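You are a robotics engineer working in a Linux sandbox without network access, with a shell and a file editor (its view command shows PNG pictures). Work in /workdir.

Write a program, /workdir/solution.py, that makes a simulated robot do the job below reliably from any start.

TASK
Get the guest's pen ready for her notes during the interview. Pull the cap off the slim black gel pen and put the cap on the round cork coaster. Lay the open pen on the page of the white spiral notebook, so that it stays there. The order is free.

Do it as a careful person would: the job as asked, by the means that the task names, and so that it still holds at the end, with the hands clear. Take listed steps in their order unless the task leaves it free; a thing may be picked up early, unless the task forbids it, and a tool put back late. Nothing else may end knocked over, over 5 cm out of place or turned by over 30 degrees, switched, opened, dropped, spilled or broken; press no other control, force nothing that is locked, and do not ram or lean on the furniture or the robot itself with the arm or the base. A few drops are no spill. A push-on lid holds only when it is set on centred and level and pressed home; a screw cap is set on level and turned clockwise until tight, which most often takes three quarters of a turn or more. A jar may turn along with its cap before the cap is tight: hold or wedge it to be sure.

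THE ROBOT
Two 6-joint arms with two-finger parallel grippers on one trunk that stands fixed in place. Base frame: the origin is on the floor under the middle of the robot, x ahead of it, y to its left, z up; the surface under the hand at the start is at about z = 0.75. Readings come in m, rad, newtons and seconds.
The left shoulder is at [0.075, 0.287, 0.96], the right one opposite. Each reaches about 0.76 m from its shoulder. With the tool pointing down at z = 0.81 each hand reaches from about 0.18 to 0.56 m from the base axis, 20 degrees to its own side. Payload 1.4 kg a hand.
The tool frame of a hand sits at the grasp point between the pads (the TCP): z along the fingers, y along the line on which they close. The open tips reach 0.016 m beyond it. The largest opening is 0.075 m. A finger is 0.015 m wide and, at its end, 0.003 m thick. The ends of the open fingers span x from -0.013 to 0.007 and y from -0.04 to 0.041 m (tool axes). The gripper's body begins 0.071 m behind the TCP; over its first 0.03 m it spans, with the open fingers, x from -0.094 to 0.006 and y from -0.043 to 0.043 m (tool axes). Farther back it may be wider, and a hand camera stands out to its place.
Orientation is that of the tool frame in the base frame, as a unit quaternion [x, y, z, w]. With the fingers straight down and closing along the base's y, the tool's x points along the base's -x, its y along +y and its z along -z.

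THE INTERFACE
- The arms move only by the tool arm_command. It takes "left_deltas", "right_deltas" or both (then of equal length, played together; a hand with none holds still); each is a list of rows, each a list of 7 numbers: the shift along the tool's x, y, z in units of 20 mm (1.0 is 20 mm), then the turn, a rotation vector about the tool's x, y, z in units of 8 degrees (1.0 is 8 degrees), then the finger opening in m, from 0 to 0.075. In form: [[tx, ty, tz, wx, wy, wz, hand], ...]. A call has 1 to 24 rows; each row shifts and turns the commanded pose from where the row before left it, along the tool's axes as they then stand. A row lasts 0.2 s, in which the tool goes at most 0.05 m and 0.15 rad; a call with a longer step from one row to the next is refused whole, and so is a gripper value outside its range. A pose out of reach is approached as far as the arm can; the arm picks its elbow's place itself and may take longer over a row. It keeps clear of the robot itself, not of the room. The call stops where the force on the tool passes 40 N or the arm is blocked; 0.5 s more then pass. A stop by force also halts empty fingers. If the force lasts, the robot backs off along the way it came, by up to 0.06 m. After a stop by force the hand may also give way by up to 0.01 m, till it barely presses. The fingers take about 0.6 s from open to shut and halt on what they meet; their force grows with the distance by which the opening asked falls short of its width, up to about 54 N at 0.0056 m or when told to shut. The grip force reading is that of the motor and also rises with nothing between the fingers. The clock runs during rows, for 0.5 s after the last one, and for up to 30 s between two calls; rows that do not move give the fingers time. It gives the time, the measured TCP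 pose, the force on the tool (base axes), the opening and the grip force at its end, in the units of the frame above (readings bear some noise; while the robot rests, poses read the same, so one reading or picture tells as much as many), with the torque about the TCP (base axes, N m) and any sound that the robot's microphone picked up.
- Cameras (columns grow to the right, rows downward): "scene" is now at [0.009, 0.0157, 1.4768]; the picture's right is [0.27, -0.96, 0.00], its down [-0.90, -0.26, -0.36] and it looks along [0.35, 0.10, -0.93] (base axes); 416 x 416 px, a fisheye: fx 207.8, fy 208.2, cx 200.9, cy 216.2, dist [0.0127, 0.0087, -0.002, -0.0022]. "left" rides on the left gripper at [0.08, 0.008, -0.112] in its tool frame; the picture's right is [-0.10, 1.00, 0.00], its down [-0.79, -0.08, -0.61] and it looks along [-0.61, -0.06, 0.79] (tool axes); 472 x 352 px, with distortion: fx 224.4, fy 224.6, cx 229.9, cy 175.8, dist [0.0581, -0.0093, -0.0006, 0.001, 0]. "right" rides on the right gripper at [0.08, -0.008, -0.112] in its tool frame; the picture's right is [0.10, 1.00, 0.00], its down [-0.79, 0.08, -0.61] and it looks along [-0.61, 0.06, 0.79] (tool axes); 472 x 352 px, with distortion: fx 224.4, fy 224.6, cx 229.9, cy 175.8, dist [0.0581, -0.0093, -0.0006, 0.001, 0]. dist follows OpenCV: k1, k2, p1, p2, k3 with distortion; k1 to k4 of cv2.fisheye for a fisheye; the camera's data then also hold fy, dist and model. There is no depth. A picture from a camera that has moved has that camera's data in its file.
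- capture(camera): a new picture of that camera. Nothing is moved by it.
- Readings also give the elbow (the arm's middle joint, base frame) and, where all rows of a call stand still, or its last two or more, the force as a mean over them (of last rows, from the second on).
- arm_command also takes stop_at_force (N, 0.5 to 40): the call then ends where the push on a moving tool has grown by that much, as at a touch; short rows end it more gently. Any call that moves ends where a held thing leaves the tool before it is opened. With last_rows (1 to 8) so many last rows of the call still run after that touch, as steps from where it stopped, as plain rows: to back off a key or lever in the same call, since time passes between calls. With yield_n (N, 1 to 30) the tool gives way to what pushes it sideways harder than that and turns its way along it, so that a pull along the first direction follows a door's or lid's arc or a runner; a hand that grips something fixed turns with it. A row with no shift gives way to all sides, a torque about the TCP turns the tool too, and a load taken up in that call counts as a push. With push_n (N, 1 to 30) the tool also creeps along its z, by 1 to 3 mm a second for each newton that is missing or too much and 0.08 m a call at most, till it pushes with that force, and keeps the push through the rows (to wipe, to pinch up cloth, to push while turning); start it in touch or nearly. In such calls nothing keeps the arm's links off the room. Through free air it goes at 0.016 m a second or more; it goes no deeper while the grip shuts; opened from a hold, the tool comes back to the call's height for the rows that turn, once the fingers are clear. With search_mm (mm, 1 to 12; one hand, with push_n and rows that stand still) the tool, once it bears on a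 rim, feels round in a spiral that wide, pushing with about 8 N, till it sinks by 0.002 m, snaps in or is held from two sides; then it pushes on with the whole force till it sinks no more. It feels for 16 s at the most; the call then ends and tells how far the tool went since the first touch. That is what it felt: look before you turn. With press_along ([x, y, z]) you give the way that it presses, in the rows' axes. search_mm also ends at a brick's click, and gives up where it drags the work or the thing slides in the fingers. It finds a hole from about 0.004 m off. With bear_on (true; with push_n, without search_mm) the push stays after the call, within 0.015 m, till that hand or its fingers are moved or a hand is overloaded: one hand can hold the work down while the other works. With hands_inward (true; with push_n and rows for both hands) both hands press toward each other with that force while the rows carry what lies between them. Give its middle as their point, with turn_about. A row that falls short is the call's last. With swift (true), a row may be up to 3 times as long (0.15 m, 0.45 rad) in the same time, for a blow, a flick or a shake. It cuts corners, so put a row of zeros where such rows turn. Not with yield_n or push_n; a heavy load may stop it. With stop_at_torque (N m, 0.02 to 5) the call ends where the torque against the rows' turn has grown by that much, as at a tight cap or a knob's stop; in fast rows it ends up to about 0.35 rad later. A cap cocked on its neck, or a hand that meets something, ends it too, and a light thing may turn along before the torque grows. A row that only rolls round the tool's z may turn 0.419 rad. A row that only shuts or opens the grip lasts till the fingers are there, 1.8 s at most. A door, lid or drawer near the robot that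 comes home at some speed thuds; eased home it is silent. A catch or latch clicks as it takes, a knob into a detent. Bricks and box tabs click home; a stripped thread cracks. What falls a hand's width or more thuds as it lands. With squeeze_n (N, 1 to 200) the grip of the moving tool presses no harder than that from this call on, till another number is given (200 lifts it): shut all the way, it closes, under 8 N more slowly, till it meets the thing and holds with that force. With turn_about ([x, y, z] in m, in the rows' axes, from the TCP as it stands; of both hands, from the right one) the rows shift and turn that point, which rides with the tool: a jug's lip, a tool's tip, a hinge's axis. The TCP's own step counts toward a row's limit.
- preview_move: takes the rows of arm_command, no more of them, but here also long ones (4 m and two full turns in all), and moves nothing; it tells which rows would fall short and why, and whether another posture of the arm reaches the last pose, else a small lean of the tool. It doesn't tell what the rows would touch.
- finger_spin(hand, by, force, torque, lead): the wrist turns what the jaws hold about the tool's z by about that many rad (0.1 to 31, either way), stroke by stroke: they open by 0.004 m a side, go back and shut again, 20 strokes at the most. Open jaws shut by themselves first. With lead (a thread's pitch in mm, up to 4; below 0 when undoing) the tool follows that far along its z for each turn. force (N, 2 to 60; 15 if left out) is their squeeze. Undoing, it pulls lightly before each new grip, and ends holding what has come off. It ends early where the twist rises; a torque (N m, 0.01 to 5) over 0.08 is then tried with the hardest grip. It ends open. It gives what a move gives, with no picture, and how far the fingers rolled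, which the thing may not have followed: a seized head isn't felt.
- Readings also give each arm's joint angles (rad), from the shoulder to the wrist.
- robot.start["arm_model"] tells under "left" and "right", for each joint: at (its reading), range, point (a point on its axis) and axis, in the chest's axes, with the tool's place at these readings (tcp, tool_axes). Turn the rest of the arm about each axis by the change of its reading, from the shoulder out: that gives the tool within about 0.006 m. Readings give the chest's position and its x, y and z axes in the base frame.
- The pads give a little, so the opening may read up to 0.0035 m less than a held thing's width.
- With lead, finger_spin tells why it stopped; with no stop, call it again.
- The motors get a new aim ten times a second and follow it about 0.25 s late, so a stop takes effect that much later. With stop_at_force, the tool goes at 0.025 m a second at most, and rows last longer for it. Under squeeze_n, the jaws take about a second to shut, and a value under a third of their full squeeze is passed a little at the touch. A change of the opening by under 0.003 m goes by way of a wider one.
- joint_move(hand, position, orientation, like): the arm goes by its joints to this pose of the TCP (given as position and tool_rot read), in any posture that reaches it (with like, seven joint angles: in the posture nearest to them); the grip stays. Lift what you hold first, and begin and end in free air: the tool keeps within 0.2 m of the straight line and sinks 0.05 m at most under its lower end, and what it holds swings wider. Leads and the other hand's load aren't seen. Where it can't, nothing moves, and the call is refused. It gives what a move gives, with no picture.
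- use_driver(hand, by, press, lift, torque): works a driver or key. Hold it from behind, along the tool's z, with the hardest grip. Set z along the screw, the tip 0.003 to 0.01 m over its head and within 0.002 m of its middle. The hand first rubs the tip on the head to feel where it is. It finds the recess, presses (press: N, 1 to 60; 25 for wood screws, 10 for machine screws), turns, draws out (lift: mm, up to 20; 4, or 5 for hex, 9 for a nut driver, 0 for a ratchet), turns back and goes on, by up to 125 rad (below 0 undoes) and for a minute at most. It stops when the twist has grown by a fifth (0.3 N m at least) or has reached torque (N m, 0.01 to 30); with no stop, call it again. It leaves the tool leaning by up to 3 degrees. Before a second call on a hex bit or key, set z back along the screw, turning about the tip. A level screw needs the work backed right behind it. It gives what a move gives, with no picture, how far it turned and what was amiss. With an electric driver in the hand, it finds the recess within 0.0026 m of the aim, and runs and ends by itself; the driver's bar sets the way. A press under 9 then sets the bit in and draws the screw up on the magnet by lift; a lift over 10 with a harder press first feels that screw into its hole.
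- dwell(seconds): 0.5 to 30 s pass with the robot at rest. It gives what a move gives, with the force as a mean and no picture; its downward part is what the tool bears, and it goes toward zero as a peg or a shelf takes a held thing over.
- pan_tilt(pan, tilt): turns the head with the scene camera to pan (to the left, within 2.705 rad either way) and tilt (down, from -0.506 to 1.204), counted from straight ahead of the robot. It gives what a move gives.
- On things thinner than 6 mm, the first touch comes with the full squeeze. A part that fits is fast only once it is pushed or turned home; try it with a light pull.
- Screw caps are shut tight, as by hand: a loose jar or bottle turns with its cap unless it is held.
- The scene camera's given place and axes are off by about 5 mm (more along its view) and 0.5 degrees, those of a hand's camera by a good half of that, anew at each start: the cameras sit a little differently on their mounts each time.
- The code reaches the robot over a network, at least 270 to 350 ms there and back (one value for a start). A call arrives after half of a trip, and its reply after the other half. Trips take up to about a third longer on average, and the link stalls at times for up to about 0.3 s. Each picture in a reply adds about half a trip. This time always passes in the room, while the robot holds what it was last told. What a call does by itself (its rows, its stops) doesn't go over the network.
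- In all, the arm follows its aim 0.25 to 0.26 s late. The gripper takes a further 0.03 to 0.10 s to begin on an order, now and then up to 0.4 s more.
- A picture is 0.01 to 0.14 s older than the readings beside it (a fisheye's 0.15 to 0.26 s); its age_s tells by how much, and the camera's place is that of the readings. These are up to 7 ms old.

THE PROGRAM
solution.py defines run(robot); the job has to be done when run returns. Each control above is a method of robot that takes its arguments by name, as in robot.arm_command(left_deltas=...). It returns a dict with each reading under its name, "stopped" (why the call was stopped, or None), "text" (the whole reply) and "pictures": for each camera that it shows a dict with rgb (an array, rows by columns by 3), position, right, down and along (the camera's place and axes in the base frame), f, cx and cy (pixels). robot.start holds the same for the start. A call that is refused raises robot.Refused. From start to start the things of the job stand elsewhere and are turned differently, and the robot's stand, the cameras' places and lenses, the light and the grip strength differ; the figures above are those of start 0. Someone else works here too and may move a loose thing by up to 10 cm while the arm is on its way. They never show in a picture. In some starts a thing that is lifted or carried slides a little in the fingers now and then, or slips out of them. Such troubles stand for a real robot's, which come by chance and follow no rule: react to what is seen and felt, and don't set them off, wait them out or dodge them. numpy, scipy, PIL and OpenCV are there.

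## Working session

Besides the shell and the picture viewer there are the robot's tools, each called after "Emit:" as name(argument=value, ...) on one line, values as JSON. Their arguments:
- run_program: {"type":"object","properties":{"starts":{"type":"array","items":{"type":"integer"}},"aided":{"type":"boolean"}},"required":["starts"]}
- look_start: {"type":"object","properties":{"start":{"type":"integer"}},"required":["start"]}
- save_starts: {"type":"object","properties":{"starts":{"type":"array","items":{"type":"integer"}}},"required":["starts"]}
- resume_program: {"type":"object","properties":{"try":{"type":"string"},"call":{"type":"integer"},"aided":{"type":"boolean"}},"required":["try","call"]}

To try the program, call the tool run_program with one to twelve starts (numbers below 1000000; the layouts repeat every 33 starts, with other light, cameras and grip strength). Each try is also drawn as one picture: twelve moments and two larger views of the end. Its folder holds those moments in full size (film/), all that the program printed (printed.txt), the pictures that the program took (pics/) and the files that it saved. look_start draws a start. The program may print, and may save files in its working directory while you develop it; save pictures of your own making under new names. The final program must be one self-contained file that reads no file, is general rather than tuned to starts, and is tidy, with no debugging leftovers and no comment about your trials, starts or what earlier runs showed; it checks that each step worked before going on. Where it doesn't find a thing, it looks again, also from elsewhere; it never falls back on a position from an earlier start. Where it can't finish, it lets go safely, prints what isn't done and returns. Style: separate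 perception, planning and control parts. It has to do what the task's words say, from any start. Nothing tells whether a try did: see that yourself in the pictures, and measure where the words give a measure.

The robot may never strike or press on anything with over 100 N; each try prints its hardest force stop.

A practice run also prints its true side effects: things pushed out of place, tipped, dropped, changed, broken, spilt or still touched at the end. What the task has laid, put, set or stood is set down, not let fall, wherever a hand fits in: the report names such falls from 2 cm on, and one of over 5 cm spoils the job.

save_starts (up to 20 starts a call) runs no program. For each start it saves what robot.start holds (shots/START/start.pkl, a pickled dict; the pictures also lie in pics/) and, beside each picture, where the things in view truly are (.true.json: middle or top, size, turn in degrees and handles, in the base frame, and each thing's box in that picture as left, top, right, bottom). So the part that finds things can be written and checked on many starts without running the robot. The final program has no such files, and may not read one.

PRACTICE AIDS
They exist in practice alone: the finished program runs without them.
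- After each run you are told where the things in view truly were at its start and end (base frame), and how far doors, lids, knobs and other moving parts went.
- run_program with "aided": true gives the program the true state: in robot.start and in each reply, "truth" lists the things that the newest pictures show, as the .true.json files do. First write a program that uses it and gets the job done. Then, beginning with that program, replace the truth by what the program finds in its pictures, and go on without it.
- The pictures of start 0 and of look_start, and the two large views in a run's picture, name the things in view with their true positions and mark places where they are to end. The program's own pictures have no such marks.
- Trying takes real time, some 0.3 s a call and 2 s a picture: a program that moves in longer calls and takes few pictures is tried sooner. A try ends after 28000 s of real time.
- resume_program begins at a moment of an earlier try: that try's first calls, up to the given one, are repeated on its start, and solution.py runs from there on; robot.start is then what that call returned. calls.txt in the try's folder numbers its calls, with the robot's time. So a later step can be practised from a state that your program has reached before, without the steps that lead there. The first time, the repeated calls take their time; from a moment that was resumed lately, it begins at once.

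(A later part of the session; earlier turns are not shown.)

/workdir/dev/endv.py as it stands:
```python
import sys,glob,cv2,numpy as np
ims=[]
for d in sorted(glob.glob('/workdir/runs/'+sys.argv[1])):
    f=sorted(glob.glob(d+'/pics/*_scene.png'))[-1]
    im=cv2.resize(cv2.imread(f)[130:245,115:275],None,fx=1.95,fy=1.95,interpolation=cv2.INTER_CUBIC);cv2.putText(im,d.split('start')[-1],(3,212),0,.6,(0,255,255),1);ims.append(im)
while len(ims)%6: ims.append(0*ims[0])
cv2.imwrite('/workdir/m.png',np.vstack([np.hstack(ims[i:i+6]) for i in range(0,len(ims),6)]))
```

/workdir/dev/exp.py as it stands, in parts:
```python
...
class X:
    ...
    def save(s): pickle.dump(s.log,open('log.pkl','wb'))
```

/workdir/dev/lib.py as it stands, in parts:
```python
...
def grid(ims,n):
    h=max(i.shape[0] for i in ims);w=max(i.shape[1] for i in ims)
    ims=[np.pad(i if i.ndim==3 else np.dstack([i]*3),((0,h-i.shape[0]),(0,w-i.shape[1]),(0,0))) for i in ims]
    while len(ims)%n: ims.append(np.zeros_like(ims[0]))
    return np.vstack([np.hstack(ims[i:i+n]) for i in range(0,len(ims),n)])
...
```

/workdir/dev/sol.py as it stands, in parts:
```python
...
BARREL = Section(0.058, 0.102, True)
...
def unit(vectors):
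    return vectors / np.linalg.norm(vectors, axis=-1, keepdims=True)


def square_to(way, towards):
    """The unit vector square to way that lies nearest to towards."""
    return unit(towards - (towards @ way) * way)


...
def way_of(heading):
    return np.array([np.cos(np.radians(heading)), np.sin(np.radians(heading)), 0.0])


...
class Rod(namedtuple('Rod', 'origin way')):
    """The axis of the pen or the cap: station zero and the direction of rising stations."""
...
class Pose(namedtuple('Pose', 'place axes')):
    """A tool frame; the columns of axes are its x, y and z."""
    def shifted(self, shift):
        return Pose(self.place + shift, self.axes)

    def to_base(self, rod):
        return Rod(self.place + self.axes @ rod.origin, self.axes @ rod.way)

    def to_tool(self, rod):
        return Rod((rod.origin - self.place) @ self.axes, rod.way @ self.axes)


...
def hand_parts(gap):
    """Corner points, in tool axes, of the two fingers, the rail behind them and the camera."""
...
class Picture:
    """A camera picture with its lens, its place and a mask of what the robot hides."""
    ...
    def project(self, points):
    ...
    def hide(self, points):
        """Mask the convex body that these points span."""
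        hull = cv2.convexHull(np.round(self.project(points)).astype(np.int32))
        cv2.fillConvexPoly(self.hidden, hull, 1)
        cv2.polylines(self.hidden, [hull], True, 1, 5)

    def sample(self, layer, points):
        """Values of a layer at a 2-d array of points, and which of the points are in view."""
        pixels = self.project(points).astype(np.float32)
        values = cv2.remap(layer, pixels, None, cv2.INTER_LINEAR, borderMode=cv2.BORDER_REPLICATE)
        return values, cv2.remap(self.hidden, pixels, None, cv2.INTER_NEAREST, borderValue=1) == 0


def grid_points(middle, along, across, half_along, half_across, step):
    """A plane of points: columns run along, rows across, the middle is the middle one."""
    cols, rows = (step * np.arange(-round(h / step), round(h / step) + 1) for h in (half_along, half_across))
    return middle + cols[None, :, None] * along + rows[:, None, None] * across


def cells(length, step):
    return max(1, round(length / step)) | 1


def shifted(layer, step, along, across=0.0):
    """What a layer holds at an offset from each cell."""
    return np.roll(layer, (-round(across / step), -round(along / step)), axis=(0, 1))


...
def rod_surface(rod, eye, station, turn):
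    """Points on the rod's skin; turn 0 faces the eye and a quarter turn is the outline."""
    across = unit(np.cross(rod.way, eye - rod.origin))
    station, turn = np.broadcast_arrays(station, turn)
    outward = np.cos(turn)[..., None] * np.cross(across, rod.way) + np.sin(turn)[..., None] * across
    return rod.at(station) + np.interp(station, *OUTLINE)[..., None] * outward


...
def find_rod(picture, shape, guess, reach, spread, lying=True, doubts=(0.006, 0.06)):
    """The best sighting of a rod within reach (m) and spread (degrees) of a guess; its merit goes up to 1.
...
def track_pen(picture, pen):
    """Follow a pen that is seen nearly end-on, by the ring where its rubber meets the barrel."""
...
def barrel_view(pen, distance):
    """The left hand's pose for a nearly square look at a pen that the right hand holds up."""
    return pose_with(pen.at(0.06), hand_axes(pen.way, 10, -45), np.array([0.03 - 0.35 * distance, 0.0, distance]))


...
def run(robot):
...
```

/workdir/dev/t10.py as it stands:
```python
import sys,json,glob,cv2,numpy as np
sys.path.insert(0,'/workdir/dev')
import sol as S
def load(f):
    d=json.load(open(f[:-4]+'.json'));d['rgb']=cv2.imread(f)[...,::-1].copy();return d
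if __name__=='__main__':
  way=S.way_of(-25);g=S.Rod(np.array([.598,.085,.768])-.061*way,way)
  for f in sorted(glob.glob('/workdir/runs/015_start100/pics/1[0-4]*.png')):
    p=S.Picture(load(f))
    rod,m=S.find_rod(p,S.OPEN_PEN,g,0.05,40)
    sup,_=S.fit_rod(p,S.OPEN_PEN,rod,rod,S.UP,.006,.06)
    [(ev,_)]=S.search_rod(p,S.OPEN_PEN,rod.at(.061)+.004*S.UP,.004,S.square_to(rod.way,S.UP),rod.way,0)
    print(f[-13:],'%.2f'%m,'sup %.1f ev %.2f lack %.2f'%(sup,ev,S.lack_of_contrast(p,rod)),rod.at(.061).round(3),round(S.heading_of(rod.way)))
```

Emit:
run_program(starts=[429013,462014,495015,528016,561017,594018,627019,660020,693021,726022,759023,792029])

```text
start 429013: the program ran to its end; ended at 190 s after 89 calls; force stops 0; side effects: none; picture: runs/023_start429013/film.png
truly, at the start (base frame, m): gel pen middle [0.52, -0.139, 0.755], turned -120.0 degrees; coaster middle [0.559, -0.333, 0.753], turned -121.0 degrees; spiral notebook middle [0.651, 0.027, 0.761], turned 45.0 degrees; water bottle middle [0.29, -0.43, 0.856], turned 20.0 degrees; pen cap middle [0.582, -0.176, 0.756], turned -120.0 degrees; tall glass middle [0.36, -0.53, 0.825], turned 0.0 degrees; sponge middle [0.6, -0.49, 0.766]
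truly, at the end (base frame, m): gel pen middle [0.651, 0.019, 0.768], turned -122.0 degrees; coaster middle [0.56, -0.332, 0.753], turned -121.0 degrees; spiral notebook middle [0.651, 0.027, 0.761], turned 45.0 degrees; lid middle [0.29, -0.43, 0.96], turned 20.0 degrees; water bottle middle [0.29, -0.43, 0.856], turned 20.0 degrees; tall glass middle [0.36, -0.53, 0.825], turned 0.0 degrees; mug middle [0.37, -0.69, 0.797], turned -160.0 degrees; dial middle [0.52, -0.62, 0.798], turned to 0.0 degrees (shut 0.0, open 355.0); kitchen timer middle [0.52, -0.62, 0.767], turned 10.0 degrees; sponge middle [0.6, -0.49, 0.766]; pen cap middle [0.57, -0.329, 0.762], turned -116.0 degrees
truly, parts that move: dial turns from 0 (shut) to 355 (open) degrees: 0 at the start, 0 to 0 on the way, 0 at the end; guest boom forearm turns from 0 (shut) to 45 (open) degrees: -0 at the start, -0 to -0 on the way, -0 at the end; guest boom arm turns from 0 (shut) to 45 (open) degrees: -0 at the start, -0 to -0 on the way, -0 at the end; guest shock mount turns from 0 (shut) to 20 (open) degrees: -0 at the start, -0 to -0 on the way, -0 at the end; guest microphone clamp slides from -2 (shut) to 3 (open) mm: -0 at the start, -0 to -0 on the way, -0 at the end; guest pop screen turns from 0 (shut) to 150 (open) degrees: -0 at the start, -0 to -0 on the way, -0 at the end
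Done.

start 462014: the program ran to its end; ended at 193 s after 84 calls; force stops 0; side effects: none; picture: runs/023_start462014/film.png
truly, at the start (base frame, m): gel pen middle [0.52, -0.189, 0.755], turned -120.0 degrees; coaster middle [0.685, -0.308, 0.753], turned -135.0 degrees; spiral notebook middle [0.651, -0.023, 0.761], turned 45.0 degrees; water bottle middle [0.29, -0.48, 0.856], turned 20.0 degrees; pen cap middle [0.582, -0.226, 0.756], turned -120.0 degrees; sponge middle [0.6, -0.54, 0.766]
truly, at the end (base frame, m): gel pen middle [0.614, -0.021, 0.768], turned -117.0 degrees; coaster middle [0.684, -0.313, 0.753], turned -135.0 degrees; spiral notebook middle [0.651, -0.022, 0.761], turned 45.0 degrees; lid middle [0.29, -0.48, 0.96], turned 20.0 degrees; water bottle middle [0.29, -0.48, 0.856], turned 20.0 degrees; tall glass middle [0.36, -0.58, 0.825], turned 0.0 degrees; mug middle [0.37, -0.74, 0.797], turned -160.0 degrees; dial middle [0.52, -0.67, 0.798], turned to 0.0 degrees (shut 0.0, open 355.0); kitchen timer middle [0.52, -0.67, 0.767], turned 10.0 degrees; sponge middle [0.6, -0.54, 0.766]
truly, parts that move: dial turns from 0 (shut) to 355 (open) degrees: 0 at the start, 0 to 0 on the way, 0 at the end; guest boom forearm turns from 0 (shut) to 45 (open) degrees: -0 at the start, -0 to -0 on the way, -0 at the end; guest boom arm turns from 0 (shut) to 45 (open) degrees: -0 at the start, -0 to -0 on the way, -0 at the end; guest shock mount turns from 0 (shut) to 20 (open) degrees: -0 at the start, -0 to -0 on the way, -0 at the end; guest microphone clamp slides from -2 (shut) to 3 (open) mm: -0 at the start, -0 to -0 on the way, -0 at the end; guest boom swivel turns from 0 (shut) to 40 (open)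 degrees: -0 at the start, -0 to -0 on the way, -0 at the end; guest pop screen turns from 0 (shut) to 150 (open) degrees: -0 at the start, -0 to -0 on the way, -0 at the end
Done.

start 495015: the program ran to its end; ended at 189 s after 86 calls; force stops 0; side effects: none; picture: runs/023_start495015/film.png
truly, at the start (base frame, m): gel pen middle [0.47, -0.189, 0.755], turned -120.0 degrees; coaster middle [0.466, -0.394, 0.753], turned 1.0 degrees; spiral notebook middle [0.601, -0.023, 0.761], turned 45.0 degrees; pen cap middle [0.532, -0.226, 0.756], turned -120.0 degrees; water bottle middle [0.24, -0.48, 0.856], turned 20.0 degrees; guest pop screen middle [0.716, 0.231, 1.06], turned to -0.0 degrees (shut 0.0, open 150.0); sponge middle [0.55, -0.54, 0.766]
truly, at the end (base frame, m): gel pen middle [0.587, -0.035, 0.768], turned -118.0 degrees; coaster middle [0.466, -0.395, 0.753], turned 1.0 degrees; spiral notebook middle [0.601, -0.023, 0.761], turned 45.0 degrees; lid middle [0.24, -0.48, 0.96], turned 20.0 degrees; water bottle middle [0.24, -0.48, 0.856], turned 20.0 degrees; tall glass middle [0.31, -0.58, 0.825], turned 0.0 degrees; pen cap middle [0.467, -0.391, 0.762], turned -118.0 degrees; dial middle [0.47, -0.67, 0.798], turned to 0.0 degrees (shut 0.0, open 355.0); mug middle [0.32, -0.74, 0.797], turned -160.0 degrees; kitchen timer middle [0.47, -0.67, 0.767], turned 10.0 degrees; sponge middle [0.55, -0.54, 0.766]; highlighter cap middle [0.634, -0.554, 0.759], turned 98.0 degrees; marker pen cap middle [0.643, -0.485, 0.759], turned 85.0 degrees
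truly, parts that move: guest pop screen turns from 0 (shut) to 150 (open) degrees: -0 at the start, -0 to -0 on the way, -0 at the end; dial turns from 0 (shut) to 355 (open) degrees: 0 at the start, 0 to 0 on the way, 0 at the end; guest boom forearm turns from 0 (shut) to 45 (open) degrees: -0 at the start, -0 to -0 on the way, -0 at the end; guest boom arm turns from 0 (shut) to 45 (open) degrees: -0 at the start, -0 to -0 on the way, -0 at the end; guest shock mount turns from 0 (shut) to 20 (open) degrees: -0 at the start, -0 to -0 on the way, -0 at the end
Done.

start 528016: the program ran to its end; ended at 190 s after 84 calls; force stops 0; side effects: none; picture: runs/023_start528016/film.png
truly, at the start (base frame, m): gel pen middle [0.52, -0.189, 0.755], turned -120.0 degrees; coaster middle [0.604, -0.383, 0.753], turned 75.0 degrees; spiral notebook middle [0.651, -0.023, 0.761], turned 45.0 degrees; water bottle middle [0.29, -0.48, 0.856], turned 20.0 degrees; pen cap middle [0.582, -0.226, 0.756], turned -120.0 degrees
truly, at the end (base frame, m): gel pen middle [0.624, -0.013, 0.768], turned -116.0 degrees; coaster middle [0.604, -0.385, 0.753], turned 75.0 degrees; spiral notebook middle [0.651, -0.022, 0.761], turned 45.0 degrees; lid middle [0.29, -0.48, 0.96], turned 20.0 degrees; water bottle middle [0.29, -0.48, 0.856], turned 20.0 degrees; tall glass middle [0.36, -0.58, 0.825], turned 0.0 degrees; mug middle [0.37, -0.74, 0.797], turned -160.0 degrees; dial middle [0.52, -0.67, 0.798], turned to 0.0 degrees (shut 0.0, open 355.0); kitchen timer middle [0.52, -0.67, 0.767], turned 10.0 degrees; sponge middle [0.6, -0.54, 0.766]; pen cap middle [0.603, -0.377, 0.762], turned -117.0 degrees
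truly, parts that move: dial turns from 0 (shut) to 355 (open) degrees: 0 at the start, 0 to 0 on the way, 0 at the end; guest boom forearm turns from 0 (shut) to 45 (open) degrees: -0 at the start, -0 to -0 on the way, -0 at the end; guest boom arm turns from 0 (shut) to 45 (open) degrees: -0 at the start, -0 to -0 on the way, -0 at the end; guest shock mount turns from 0 (shut) to 20 (open) degrees: -0 at the start, -0 to -0 on the way, -0 at the end; guest microphone clamp slides from -2 (shut) to 3 (open) mm: -0 at the start, -0 to -0 on the way, -0 at the end; guest pop screen turns from 0 (shut) to 150 (open) degrees: -0 at the start, -0 to -0 on the way, -0 at the end
Done.

start 561017: the program ran to its end; ended at 195 s after 86 calls; force stops 0; side effects: none; picture: runs/023_start561017/film.png
truly, at the start (base frame, m): gel pen middle [0.47, -0.139, 0.755], turned -120.0 degrees; coaster middle [0.621, -0.334, 0.753], turned -112.0 degrees; spiral notebook middle [0.601, 0.027, 0.761], turned 45.0 degrees; water bottle middle [0.24, -0.43, 0.856], turned 20.0 degrees; pen cap middle [0.532, -0.176, 0.756], turned -120.0 degrees; tall glass middle [0.31, -0.53, 0.825], turned 0.0 degrees; sponge middle [0.55, -0.49, 0.766]; marker pen cap middle [0.643, -0.435, 0.759], turned 85.0 degrees; dial middle [0.47, -0.62, 0.798], turned to 0.0 degrees (shut 0.0, open 355.0); highlighter cap middle [0.634, -0.504, 0.759], turned 98.0 degrees; kitchen timer middle [0.47, -0.62, 0.767], turned 10.0 degrees; guest pop screen middle [0.716, 0.281, 1.06], turned to -0.0 degrees (shut 0.0, open 150.0)
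truly, at the end (base frame, m): gel pen middle [0.582, 0.025, 0.768], turned -114.0 degrees; coaster middle [0.621, -0.333, 0.753], turned -112.0 degrees; spiral notebook middle [0.601, 0.027, 0.761], turned 45.0 degrees; lid middle [0.24, -0.43, 0.96], turned 20.0 degrees; water bottle middle [0.24, -0.43, 0.856], turned 20.0 degrees; tall glass middle [0.31, -0.53, 0.825], turned 0.0 degrees; mug middle [0.32, -0.69, 0.797], turned -160.0 degrees; dial middle [0.47, -0.62, 0.798], turned to 0.0 degrees (shut 0.0, open 355.0); kitchen timer middle [0.47, -0.62, 0.767], turned 10.0 degrees; sponge middle [0.55, -0.49, 0.766]; highlighter cap middle [0.634, -0.504, 0.759], turned 98.0 degrees
truly, parts that move: dial turns from 0 (shut) to 355 (open) degrees: 0 at the start, 0 to 0 on the way, 0 at the end; guest pop screen turns from 0 (shut) to 150 (open) degrees: -0 at the start, -0 to -0 on the way, -0 at the end; guest boom forearm turns from 0 (shut) to 45 (open) degrees: -0 at the start, -0 to -0 on the way, -0 at the end; guest boom arm turns from 0 (shut) to 45 (open) degrees: -0 at the start, -0 to -0 on the way, -0 at the end; guest shock mount turns from 0 (shut) to 20 (open) degrees: -0 at the start, -0 to -0 on the way, -0 at the end; guest microphone clamp slides from -2 (shut) to 3 (open) mm: -0 at the start, -0 to -0 on the way, -0 at the end
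Done.

start 594018: the program ran to its end; ended at 196 s after 88 calls; force stops 0; side effects: none; picture: runs/023_start594018/film.png
truly, at the start (base frame, m): gel pen middle [0.47, -0.189, 0.755], turned -120.0 degrees; coaster middle [0.392, -0.38, 0.753], turned -35.0 degrees; spiral notebook middle [0.601, -0.023, 0.761], turned 45.0 degrees; pen cap middle [0.532, -0.226, 0.756], turned -120.0 degrees; sponge middle [0.55, -0.54, 0.766]
truly, at the end (base frame, m): gel pen middle [0.603, -0.032, 0.768], turned 75.0 degrees; coaster middle [0.391, -0.382, 0.753], turned -35.0 degrees; spiral notebook middle [0.602, -0.022, 0.761], turned 45.0 degrees; lid middle [0.24, -0.48, 0.96], turned 20.0 degrees; water bottle middle [0.24, -0.48, 0.856], turned 20.0 degrees; tall glass middle [0.31, -0.58, 0.825], turned 0.0 degrees; pen cap middle [0.395, -0.387, 0.761], turned -115.0 degrees; dial middle [0.47, -0.67, 0.798], turned to 0.0 degrees (shut 0.0, open 355.0); mug middle [0.32, -0.74, 0.797], turned -160.0 degrees; kitchen timer middle [0.47, -0.67, 0.767], turned 10.0 degrees; sponge middle [0.55, -0.54, 0.766]; highlighter cap middle [0.634, -0.554, 0.759], turned 98.0 degrees; marker pen cap middle [0.643, -0.485, 0.759], turned 85.0 degrees
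truly, parts that move: dial turns from 0 (shut) to 355 (open) degrees: 0 at the start, 0 to 0 on the way, 0 at the end; guest boom forearm turns from 0 (shut) to 45 (open) degrees: -0 at the start, -0 to -0 on the way, -0 at the end; guest boom arm turns from 0 (shut) to 45 (open) degrees: -0 at the start, -0 to -0 on the way, -0 at the end; guest shock mount turns from 0 (shut) to 20 (open) degrees: -0 at the start, -0 to -0 on the way, -0 at the end; guest microphone clamp slides from -2 (shut) to 3 (open) mm: -0 at the start, -0 to -0 on the way, -0 at the end; guest pop screen turns from 0 (shut) to 150 (open) degrees: -0 at the start, -0 to -0 on the way, -0 at the end
Done.

start 627019: the program ran to its end; ended at 441 s after 175 calls; force stops 0; side effects: none; picture: runs/023_start627019/film.png
truly, at the start (base frame, m): gel pen middle [0.47, -0.189, 0.755], turned -120.0 degrees; coaster middle [0.536, -0.403, 0.753], turned 16.0 degrees; spiral notebook middle [0.601, -0.023, 0.761], turned 45.0 degrees; pen cap middle [0.532, -0.226, 0.756], turned -120.0 degrees; sponge middle [0.55, -0.54, 0.766]
truly, at the end (base frame, m): gel pen middle [0.605, -0.026, 0.768], turned -116.0 degrees; coaster middle [0.536, -0.403, 0.753], turned 16.0 degrees; spiral notebook middle [0.601, -0.023, 0.761], turned 45.0 degrees; lid middle [0.24, -0.48, 0.96], turned 20.0 degrees; water bottle middle [0.24, -0.48, 0.856], turned 20.0 degrees; tall glass middle [0.31, -0.58, 0.825], turned 0.0 degrees; mug middle [0.32, -0.74, 0.797], turned -160.0 degrees; dial middle [0.47, -0.67, 0.798], turned to 0.0 degrees (shut 0.0, open 355.0); kitchen timer middle [0.47, -0.67, 0.767], turned 10.0 degrees; sponge middle [0.55, -0.54, 0.766]; pen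 cap middle [0.536, -0.397, 0.761], turned -121.0 degrees; highlighter cap middle [0.634, -0.554, 0.759], turned 98.0 degrees; marker pen cap middle [0.643, -0.485, 0.759], turned 85.0 degrees
truly, parts that move: dial turns from 0 (shut) to 355 (open) degrees: 0 at the start, 0 to 0 on the way, 0 at the end; guest boom forearm turns from 0 (shut) to 45 (open) degrees: -0 at the start, -0 to -0 on the way, -0 at the end; guest boom arm turns from 0 (shut) to 45 (open) degrees: -0 at the start, -0 to -0 on the way, -0 at the end; guest pop screen turns from 0 (shut) to 150 (open) degrees: -0 at the start, -0 to -0 on the way, -0 at the end; guest shock mount turns from 0 (shut) to 20 (open) degrees: -0 at the start, -0 to -0 on the way, -0 at the end; guest microphone clamp slides from -2 (shut) to 3 (open) mm: -0 at the start, -0 to -0 on the way, -0 at the end
Setback: the left hand missed its grip.
Setback: the left hand missed its grip.
Setback: the left hand missed its grip.
Setback: the left hand missed its grip.
Setback: the left hand missed its grip.
Done.

start 660020: the program ran to its end; ended at 193 s after 83 calls; force stops 0; side effects: none; picture: runs/023_start660020/film.png
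truly, at the start (base frame, m): gel pen middle [0.47, -0.189, 0.755], turned -120.0 degrees; coaster middle [0.57, -0.348, 0.753], turned -172.0 degrees; spiral notebook middle [0.601, -0.023, 0.761], turned 45.0 degrees; pen cap middle [0.532, -0.226, 0.756], turned -120.0 degrees; water bottle middle [0.24, -0.48, 0.856], turned 20.0 degrees; sponge middle [0.55, -0.54, 0.766]; marker pen cap middle [0.643, -0.485, 0.759], turned 85.0 degrees
truly, at the end (base frame, m): gel pen middle [0.603, -0.015, 0.768], turned 61.0 degrees; coaster middle [0.569, -0.347, 0.753], turned -172.0 degrees; spiral notebook middle [0.601, -0.023, 0.761], turned 45.0 degrees; lid middle [0.24, -0.48, 0.96], turned 20.0 degrees; water bottle middle [0.24, -0.48, 0.856], turned 20.0 degrees; tall glass middle [0.31, -0.58, 0.825], turned 0.0 degrees; dial middle [0.47, -0.67, 0.798], turned to 0.0 degrees (shut 0.0, open 355.0); mug middle [0.32, -0.74, 0.797], turned -160.0 degrees; kitchen timer middle [0.47, -0.67, 0.767], turned 10.0 degrees; sponge middle [0.55, -0.54, 0.766]; pen cap middle [0.579, -0.34, 0.761], turned -115.0 degrees; highlighter cap middle [0.634, -0.554, 0.759], turned 98.0 degrees; marker pen cap middle [0.643, -0.485, 0.759], turned 85.0 degrees
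truly, parts that move: dial turns from 0 (shut) to 355 (open) degrees: 0 at the start, 0 to 0 on the way, 0 at the end; guest boom forearm turns from 0 (shut) to 45 (open) degrees: -0 at the start, -0 to -0 on the way, -0 at the end; guest boom arm turns from 0 (shut) to 45 (open) degrees: -0 at the start, -0 to -0 on the way, -0 at the end; guest shock mount turns from 0 (shut) to 20 (open) degrees: -0 at the start, -0 to -0 on the way, -0 at the end; guest pop screen turns from 0 (shut) to 150 (open) degrees: -0 at the start, -0 to -0 on the way, -0 at the end
Done.

start 693021: the program ran to its end; ended at 193 s after 84 calls; force stops 0; side effects: none; picture: runs/023_start693021/film.png
truly, at the start (base frame, m): gel pen middle [0.57, -0.189, 0.755], turned -120.0 degrees; coaster middle [0.678, -0.39, 0.753], turned 7.0 degrees; spiral notebook middle [0.701, -0.023, 0.761], turned 45.0 degrees; water bottle middle [0.34, -0.48, 0.856], turned 20.0 degrees; pen cap middle [0.632, -0.226, 0.756], turned -120.0 degrees
truly, at the end (base frame, m): gel pen middle [0.611, -0.014, 0.768], turned -116.0 degrees; coaster middle [0.682, -0.391, 0.753], turned 6.0 degrees; spiral notebook middle [0.701, -0.023, 0.761], turned 45.0 degrees; lid middle [0.34, -0.48, 0.96], turned 20.0 degrees; water bottle middle [0.34, -0.48, 0.856], turned 20.0 degrees; tall glass middle [0.41, -0.58, 0.825], turned 0.0 degrees; mug middle [0.42, -0.74, 0.797], turned -160.0 degrees; dial middle [0.57, -0.67, 0.798], turned to 0.0 degrees (shut 0.0, open 355.0); kitchen timer middle [0.57, -0.67, 0.767], turned 10.0 degrees
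truly, parts that move: dial turns from 0 (shut) to 355 (open) degrees: 0 at the start, 0 to 0 on the way, 0 at the end; guest boom forearm turns from 0 (shut) to 45 (open) degrees: -0 at the start, -0 to -0 on the way, -0 at the end; guest boom arm turns from 0 (shut) to 45 (open) degrees: -0 at the start, -0 to -0 on the way, -0 at the end; guest shock mount turns from 0 (shut) to 20 (open) degrees: -0 at the start, -0 to -0 on the way, -0 at the end; guest microphone clamp slides from -2 (shut) to 3 (open) mm: -0 at the start, -0 to -0 on the way, -0 at the end; guest pop screen turns from 0 (shut) to 150 (open) degrees: -0 at the start, -0 to -0 on the way, -0 at the end
Done.

start 726022: the program ran to its end; ended at 183 s after 79 calls; force stops 0; side effects: none; picture: runs/023_start726022/film.png
truly, at the start (base frame, m): gel pen middle [0.52, -0.139, 0.755], turned -120.0 degrees; coaster middle [0.519, -0.319, 0.753], turned 40.0 degrees; spiral notebook middle [0.651, 0.027, 0.761], turned 45.0 degrees; lid middle [0.29, -0.43, 0.96], turned 20.0 degrees; water bottle middle [0.29, -0.43, 0.856], turned 20.0 degrees; tall glass middle [0.36, -0.53, 0.825], turned 0.0 degrees; mug middle [0.37, -0.69, 0.797], turned -160.0 degrees; dial middle [0.52, -0.62, 0.798], turned to 0.0 degrees (shut 0.0, open 355.0); kitchen timer middle [0.52, -0.62, 0.767], turned 10.0 degrees; sponge middle [0.6, -0.49, 0.766]
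truly, at the end (base frame, m): gel pen middle [0.643, 0.046, 0.768], turned -114.0 degrees; coaster middle [0.52, -0.319, 0.753], turned 41.0 degrees; spiral notebook middle [0.651, 0.027, 0.761], turned 45.0 degrees; lid middle [0.29, -0.43, 0.96], turned 20.0 degrees; water bottle middle [0.29, -0.43, 0.856], turned 20.0 degrees; tall glass middle [0.36, -0.53, 0.825], turned 0.0 degrees; mug middle [0.37, -0.69, 0.797], turned -160.0 degrees; dial middle [0.52, -0.62, 0.798], turned to 0.0 degrees (shut 0.0, open 355.0); kitchen timer middle [0.52, -0.62, 0.767], turned 10.0 degrees; pen cap middle [0.527, -0.315, 0.763], turned -115.0 degrees; sponge middle [0.6, -0.49, 0.766]
truly, parts that move: dial turns from 0 (shut) to 355 (open) degrees: 0 at the start, 0 to 0 on the way, 0 at the end; guest boom forearm turns from 0 (shut) to 45 (open) degrees: -0 at the start, -0 to -0 on the way, -0 at the end; guest boom arm turns from 0 (shut) to 45 (open) degrees: -0 at the start, -0 to -0 on the way, -0 at the end; guest shock mount turns from 0 (shut) to 20 (open) degrees: -0 at the start, -0 to -0 on the way, -0 at the end; guest microphone clamp slides from -2 (shut) to 3 (open) mm: -0 at the start, -0 to -0 on the way, -0 at the end; guest pop screen turns from 0 (shut) to 150 (open) degrees: -0 at the start, -0 to -0 on the way, -0 at the end
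Done.

start 759023: the program ran to its end; ended at 190 s after 83 calls; force stops 0; side effects: none; picture: runs/023_start759023/film.png
truly, at the start (base frame, m): gel pen middle [0.52, -0.139, 0.755], turned -120.0 degrees; coaster middle [0.527, -0.284, 0.753], turned 126.0 degrees; spiral notebook middle [0.651, 0.027, 0.761], turned 45.0 degrees; water bottle middle [0.29, -0.43, 0.856], turned 20.0 degrees; pen cap middle [0.582, -0.176, 0.756], turned -120.0 degrees; sponge middle [0.6, -0.49, 0.766]; guest pop screen middle [0.766, 0.281, 1.06], turned to -0.0 degrees (shut 0.0, open 150.0)
truly, at the end (base frame, m): gel pen middle [0.616, 0.042, 0.768], turned -119.0 degrees; coaster middle [0.527, -0.284, 0.753], turned 126.0 degrees; spiral notebook middle [0.651, 0.027, 0.761], turned 45.0 degrees; lid middle [0.29, -0.43, 0.96], turned 20.0 degrees; water bottle middle [0.29, -0.43, 0.856], turned 20.0 degrees; tall glass middle [0.36, -0.53, 0.825], turned 0.0 degrees; mug middle [0.37, -0.69, 0.797], turned -160.0 degrees; dial middle [0.52, -0.62, 0.798], turned to 0.0 degrees (shut 0.0, open 355.0); kitchen timer middle [0.52, -0.62, 0.767], turned 10.0 degrees; sponge middle [0.6, -0.49, 0.766]; pen cap middle [0.527, -0.28, 0.762], turned -111.0 degrees
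truly, parts that move: guest pop screen turns from 0 (shut) to 150 (open) degrees: -0 at the start, -0 to -0 on the way, -0 at the end; dial turns from 0 (shut) to 355 (open) degrees: 0 at the start, 0 to 0 on the way, 0 at the end; guest boom forearm turns from 0 (shut) to 45 (open) degrees: -0 at the start, -0 to -0 on the way, -0 at the end; guest boom arm turns from 0 (shut) to 45 (open) degrees: -0 at the start, -0 to -0 on the way, -0 at the end; guest shock mount turns from 0 (shut) to 20 (open) degrees: -0 at the start, -0 to -0 on the way, -0 at the end; guest microphone clamp slides from -2 (shut) to 3 (open) mm: -0 at the start, -0 to -0 on the way, -0 at the end
Done.

start 792029: the program ran to its end; ended at 183 s after 80 calls; force stops 0; side effects: none; picture: runs/023_start792029/film.png
truly, at the start (base frame, m): gel pen middle [0.57, -0.089, 0.755], turned -120.0 degrees; coaster middle [0.685, -0.212, 0.753], turned -81.0 degrees; spiral notebook middle [0.701, 0.077, 0.761], turned 45.0 degrees; lid middle [0.34, -0.38, 0.96], turned 20.0 degrees; water bottle middle [0.34, -0.38, 0.856], turned 20.0 degrees; tall glass middle [0.41, -0.48, 0.825], turned 0.0 degrees; mug middle [0.42, -0.64, 0.797], turned -160.0 degrees; dial middle [0.57, -0.57, 0.798], turned to 0.0 degrees (shut 0.0, open 355.0); kitchen timer middle [0.57, -0.57, 0.767], turned 10.0 degrees
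truly, at the end (base frame, m): gel pen middle [0.659, 0.09, 0.768], turned -109.0 degrees; coaster middle [0.688, -0.212, 0.753], turned -81.0 degrees; spiral notebook middle [0.701, 0.077, 0.761], turned 45.0 degrees; lid middle [0.34, -0.38, 0.96], turned 20.0 degrees; water bottle middle [0.34, -0.38, 0.856], turned 20.0 degrees; tall glass middle [0.41, -0.48, 0.825], turned 0.0 degrees; mug middle [0.42, -0.64, 0.797], turned -160.0 degrees; dial middle [0.57, -0.57, 0.798], turned to 0.0 degrees (shut 0.0, open 355.0); kitchen timer middle [0.57, -0.57, 0.767], turned 10.0 degrees
truly, parts that move: dial turns from 0 (shut) to 355 (open) degrees: 0 at the start, 0 to 0 on the way, 0 at the end; guest boom arm turns from 0 (shut) to 45 (open) degrees: -0 at the start, -0 to -0 on the way, -0 at the end; guest boom forearm turns from 0 (shut) to 45 (open) degrees: -0 at the start, -0 to -0 on the way, -0 at the end; guest shock mount turns from 0 (shut) to 20 (open) degrees: -0 at the start, -0 to -0 on the way, -0 at the end; guest microphone clamp slides from -2 (shut) to 3 (open) mm: -0 at the start, -0 to -0 on the way, -0 at the end; guest pop screen turns from 0 (shut) to 150 (open) degrees: -0 at the start, -0 to -0 on the way, -0 at the end
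Done.
```

```bash
cd /workdir; python dev/endv.py '023*'; cp m.png end023.png; python - <<'E'
import glob,cv2,numpy as np
ims=[]
for f in sorted(glob.glob('runs/023_start627019/pics/*_left.png'))[1:25]:
    im=cv2.imread(f)[20:240,120:350].copy();im=(255*(im/255.)**.75).astype(np.uint8);cv2.putText(im,f.split('/')[-1][:3],(3,214),0,.5,(0,255,255),1);ims.append(im)
while len(ims)%8: ims.append(0*ims[0])
cv2.imwrite('m.png',np.vstack([np.hstack(ims[i:i+8]) for i in range(0,len(ims),8)]))
E
```

```text
(no output)
```

View /workdir/end023.png

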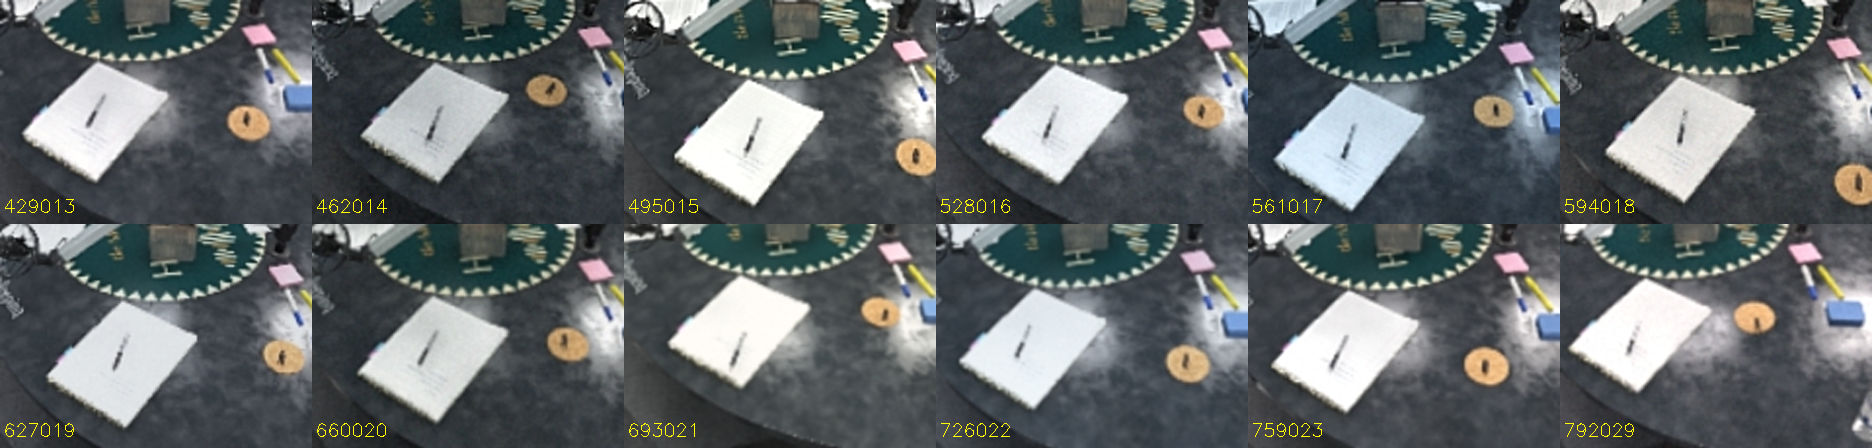

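View /workdir/m.png

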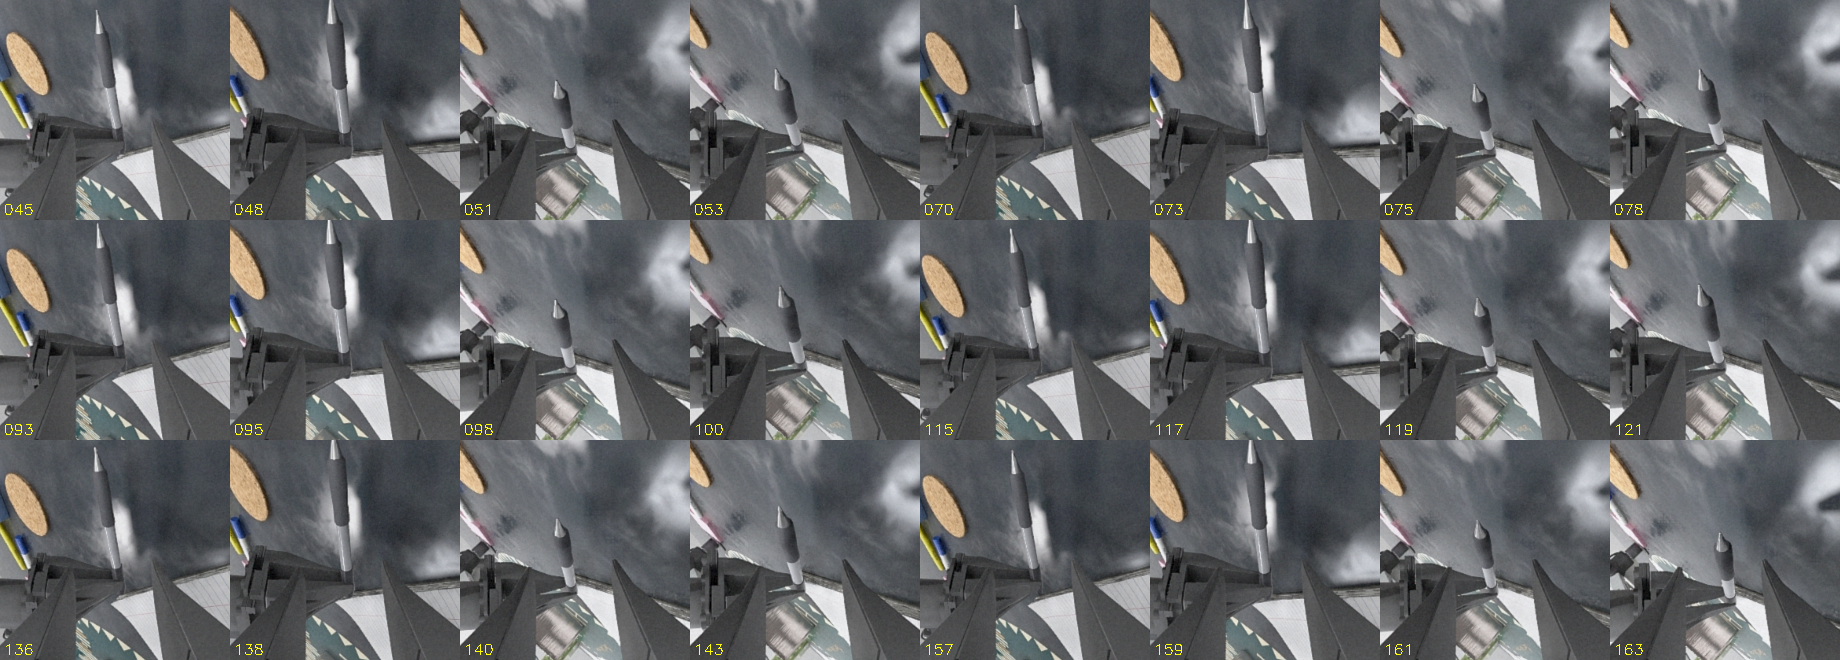

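```bash
cd /workdir/dev; cat > t23.py <<'E'
from show import *
from t10 import load
def cases(run):
    fs=sorted(glob.glob(run+'/pics/*_left.png'))[1:];out=[]
    C=np.column_stack([[-.1,1,0],[-.79,-.08,-.61],[-.61,-.06,.79]]);u,_,v=np.linalg.svd(C);C=u@v
    num=lambda f:int(f.split('/')[-1][:3])
    while len(fs)>=4 and num(fs[3])-num(fs[0])<=10:
        for j,f in enumerate(fs[:4]):
            d=load(f);p=S.Picture(d);A=p.axes@C.T;P=S.Pose(p.place-A@[.08,.008,-.112],A)
            for part in S.hand_parts(.05)[:3]: p.hide(P.place+part@P.axes.T)
            if j==0:
                r0=S.Rod(np.zeros(3),S.way_of(0));pen=P.to_base(S.barrel_view(r0,.09).to_tool(r0))
            if j<2: pen,m=S.find_rod(p,S.CAPPED_PEN,pen,(.045,.02)[j],20,lying=False,doubts=((.02,.15),(.006,.05))[j])
            else:
                out.append(dict(name=run.split('start')[-1]+':'+str(num(f)),d=d,hidden=p.hidden,pen=tuple(pen),j=j));pen,m=S.track_pen(p,pen)
        fs=fs[4:]
    return out
if __name__=='__main__':
    import multiprocessing as mp
    cv2.setNumThreads(1)
    R=sum(mp.Pool(2).map(cases,sorted(sum((glob.glob('/workdir/runs/%s_*'%k) for k in ('015','017','020','021','023')),[]))),[])
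    pickle.dump(R,open('track.pkl','wb'));print(len(R))
E
time python t23.py; cat > t24.py <<'E'
from show import *
R=pickle.load(open('track.pkl','rb'));ims=[];M=[]
for c in R:
    p=S.Picture(c['d']);p.hidden=c['hidden']
    g=S.Rod(*c['pen']) if c['j']==2 else pen
    pen,m=S.track_pen(p,g);d=1000*np.linalg.norm(pen.origin-g.origin);M.append((m,d))
    if c['name'].startswith('627019') or d>8 or m<.5:
        z=2;im=cv2.resize(c['d']['rgb'],None,fx=z,fy=z,interpolation=cv2.INTER_CUBIC)
        for r,col in((g,(0,0,255)),(pen,(255,0,0))): u=(z*p.project(S.rod_surface(r,p.place,.058,0.))).astype(int);cv2.circle(im,tuple(u.tolist()),3,col,-1)
        im=im[170:390,390:520].copy();cv2.putText(im,c['name'],(2,12),0,.45,(255,255,0),1);cv2.putText(im,'%.2f %.0fmm'%(m,d),(2,28),0,.45,(255,255,0),1);ims.append(im)
print(len(ims),np.percentile(M,(0,5,50,95,100),axis=0).T);save(grid(ims[:28],14),'/workdir/m.png')
E
python t24.py
```

```text
138
24 [[ 0.036  0.503  0.629  0.735  0.764]
 [ 0.     0.425  2.121 11.548 15.953]]
real	1m13.339s
user	2m11.077s
sys	0m0.539s
```

View /workdir/m.png

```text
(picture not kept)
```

```bash
cd /workdir/dev; cat > t25.py <<'E'
from show import *
from sol import *
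R=[c for c in pickle.load(open('track.pkl','rb')) if not (c['name'].startswith('100:') and int(c['name'][4:])>90)]
def layers(picture,pen):
    step,reach=.0005,.024
    ring=rod_surface(pen,picture.place,BARREL.start,0.);ray=unit(ring-picture.place);along=square_to(ray,pen.way)
    points=grid_points(ring,along,np.cross(ray,along),reach+.02,reach+.01,step)
    tone,seen=picture.sample(picture.tone,points)
    core,fine=(cv2.blur(tone,(cells(.004,step),cells(w,step))) for w in (.008,.002))
    light=np.minimum(shifted(core,step,.002),shifted(core,step,.006))
    dark=np.max([shifted(core,step,-b) for b in (.0025,.008,.014)],axis=0)
    F=[np.abs(shifted(fine,step,.003,s*.0035)-shifted(fine,step,.003,s*.0065)) for s in (1,-1)]
    d=np.linalg.norm(points-ring,axis=2)
    return points,light-dark,F,seen&(d<reach),d
T=np.tanh
V={'old':lambda s,F:.7*T(s)+.15*(T(F[0]/.4)+T(F[1]/.4)),
 'sat':lambda s,F:.5*T(s/.4)+.15*(T(F[0]/.4)+T(F[1]/.4)),
 'min':lambda s,F:.5*T(s/.4)+.3*T(np.minimum(*F)/.3),
 'min2':lambda s,F:.5*T(s/.3)+.3*T(np.minimum(*F)/.2),
 'prod':lambda s,F:T(s/.4)*(.5+.5*T(np.minimum(*F)/.3)),
 'prod2':lambda s,F:T(s/.3)*(.4+.6*T(np.minimum(*F)/.3))}
out={k:[] for k in V}
for c in R:
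    if c['j']==3 and c['name'].startswith('627019'): continue
    p=Picture(c['d']);p.hidden=c['hidden'];g=Rod(*c['pen']);pts,s,F,ok,d=layers(p,g)
    e=V['old'](s,F)*(ok&(d<(.008 if c['name'].startswith('627019') else .016)));t=pts[np.unravel_index(e.argmax(),e.shape)]
    off=np.linalg.norm(pts-t,axis=2)
    for k,f in V.items():
        e=f(s,F)*ok;out[k].append((e[off<.003].max(),e[off>.007].max(),c['name']))
for k,o in out.items():
    a=np.array([x[:2] for x in o]);m=a[:,0]-a[:,1]
    print(k,'true min %.2f'%a[:,0].min(),'false max %.2f'%a[:,1].max(),'margins',[(round(float(m[i]),2),o[i][2]) for i in np.argsort(m)[:4]])
E
python t25.py
```

```text
old true min 0.48 false max 0.74 margins [(-0.11, '627019:51'), (-0.1, '627019:75'), (-0.08, '627019:161'), (-0.07, '627019:119')]
sat true min 0.54 false max 0.74 margins [(-0.08, '120:48'), (-0.06, '101:49'), (-0.05, '128:47'), (-0.05, '792029:49')]
min true min 0.53 false max 0.75 margins [(-0.15, '120:48'), (-0.13, '101:49'), (-0.09, '66002:52'), (-0.08, '128:47')]
min2 true min 0.59 false max 0.79 margins [(-0.13, '120:48'), (-0.12, '101:49'), (-0.1, '693021:48'), (-0.07, '66002:52')]
prod true min 0.56 false max 0.91 margins [(-0.24, '120:48'), (-0.19, '101:49'), (-0.14, '66002:52'), (-0.12, '128:47')]
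prod2 true min 0.54 false max 0.92 margins [(-0.24, '101:49'), (-0.23, '120:48'), (-0.18, '693021:48'), (-0.16, '66002:52')]
```

```bash
cd /workdir/dev; python - <<'E'
s=open('t25.py').read()
s=s.replace("    d=np.linalg.norm(points-ring,axis=2)\n","""    F+=[np.abs(shifted(fine,step,-.005,s*.004)-shifted(fine,step,-.005,s*.008)) for s in (1,-1)]
    F+=[shifted(fine,step,-.005,s*.008)-shifted(fine,step,-.005,s*.0045) for s in (1,-1)]
    d=np.linalg.norm(points-ring,axis=2);F.append(d)
""")
i=s.index("V={");j=s.index("out={")
s=s[:i]+"""old=lambda s,F:.7*T(s)+.15*(T(F[0]/.4)+T(F[1]/.4))
V={'old':old,
 'dist':lambda s,F:old(s,F)-.12*(F[6]/.016)**2,
 'rub':lambda s,F:old(s,F)+.1*(T(F[2]/.15)+T(F[3]/.15)),
 'rubs':lambda s,F:old(s,F)+.1*(T(F[4]/.15)+T(F[5]/.15)),
 'rubs+d':lambda s,F:old(s,F)+.1*(T(F[4]/.15)+T(F[5]/.15))-.1*(F[6]/.016)**2,
 'rubs2+d':lambda s,F:old(s,F)+.07*(T(F[4]/.15)+T(F[5]/.15))-.12*(F[6]/.016)**2}
"""+s[j:]
open('t25.py','w').write(s)
E
python t25.py
```

```text
old true min 0.48 false max 0.74 margins [(-0.11, '627019:51'), (-0.1, '627019:75'), (-0.08, '627019:161'), (-0.07, '627019:119')]
dist true min 0.42 false max 0.61 margins [(0.02, '627019:51'), (0.03, '627019:75'), (0.05, '109:48'), (0.06, '627019:140')]
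rub true min 0.68 false max 0.91 margins [(-0.1, '627019:51'), (-0.07, '627019:161'), (-0.07, '627019:119'), (-0.07, '627019:75')]
rubs true min 0.62 false max 0.91 margins [(-0.11, '627019:51'), (-0.08, '627019:119'), (-0.08, '627019:75'), (-0.07, '627019:140')]
rubs+d true min 0.62 false max 0.81 margins [(-0.01, '627019:51'), (0.01, '627019:140'), (0.02, '627019:75'), (0.03, '627019:119')]
rubs2+d true min 0.56 false max 0.73 margins [(0.01, '627019:51'), (0.04, '627019:140'), (0.04, '627019:75'), (0.04, '109:48')]
```

```bash
cd /workdir/dev; python - <<'E'
s=open('t25.py').read()
s=s.replace(";F.append(d)\n",""";F.append(d)
    F.append(light-np.min([shifted(core,step,a) for a in np.arange(.008,.0181,.002)],axis=0))
    sp=cv2.blur(tone,(cells(.003,step),)*2)
    F.append(np.max([shifted(sp,step,-a) for a in np.arange(.018,.0301,.002)],axis=0)-dark)
""").replace("reach+.02,","reach+.032,")
i=s.index("V={");j=s.index("out={")
s=s[:i]+"""D=lambda F:(F[6]/.016)**2
V={'end':lambda s,F:old(s,F)+.2*T(F[7]/.5),
 'end+d':lambda s,F:old(s,F)+.2*T(F[7]/.5)-.1*D(F),
 'end.15+d':lambda s,F:old(s,F)+.15*T(F[7]/.5)-.1*D(F),
 'tip+d':lambda s,F:old(s,F)+.2*T(F[8]/.5)-.1*D(F),
 'tip+end+d':lambda s,F:old(s,F)+.15*T(F[8]/.5)+.15*T(F[7]/.5)-.1*D(F)}
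"""+s[j:]
open('t25.py','w').write(s)
E
python t25.py
```

```text
Traceback (most recent call last):
  File "/workdir/dev/t25.py", line 32, in <module>
    e=V['old'](s,F)*(ok&(d<(.008 if c['name'].startswith('627019') else .016)));t=pts[np.unravel_index(e.argmax(),e.shape)]
      ~^^^^^^^
KeyError: 'old'
```

```bash
cd /workdir/dev; sed -i "s/V\['old'\]/old/" t25.py; python t25.py
```

```text
end true min 0.59 false max 0.84 margins [(-0.04, '363011:50'), (-0.03, '627019:51'), (-0.02, '118:77'), (-0.01, '110:49')]
end+d true min 0.54 false max 0.74 margins [(0.07, '627019:51'), (0.12, '627019:75'), (0.12, '627019:140'), (0.14, '627019:98')]
end.15+d true min 0.51 false max 0.71 margins [(0.05, '627019:51'), (0.09, '627019:75'), (0.1, '627019:140'), (0.12, '627019:119')]
tip+d true min 0.50 false max 0.68 margins [(-0.05, '109:48'), (-0.04, '121:48'), (-0.01, '128:47'), (-0.0, '330010:50')]
tip+end+d true min 0.53 false max 0.75 margins [(0.12, '627019:51'), (0.13, '109:48'), (0.16, '627019:75'), (0.16, '128:47')]
```

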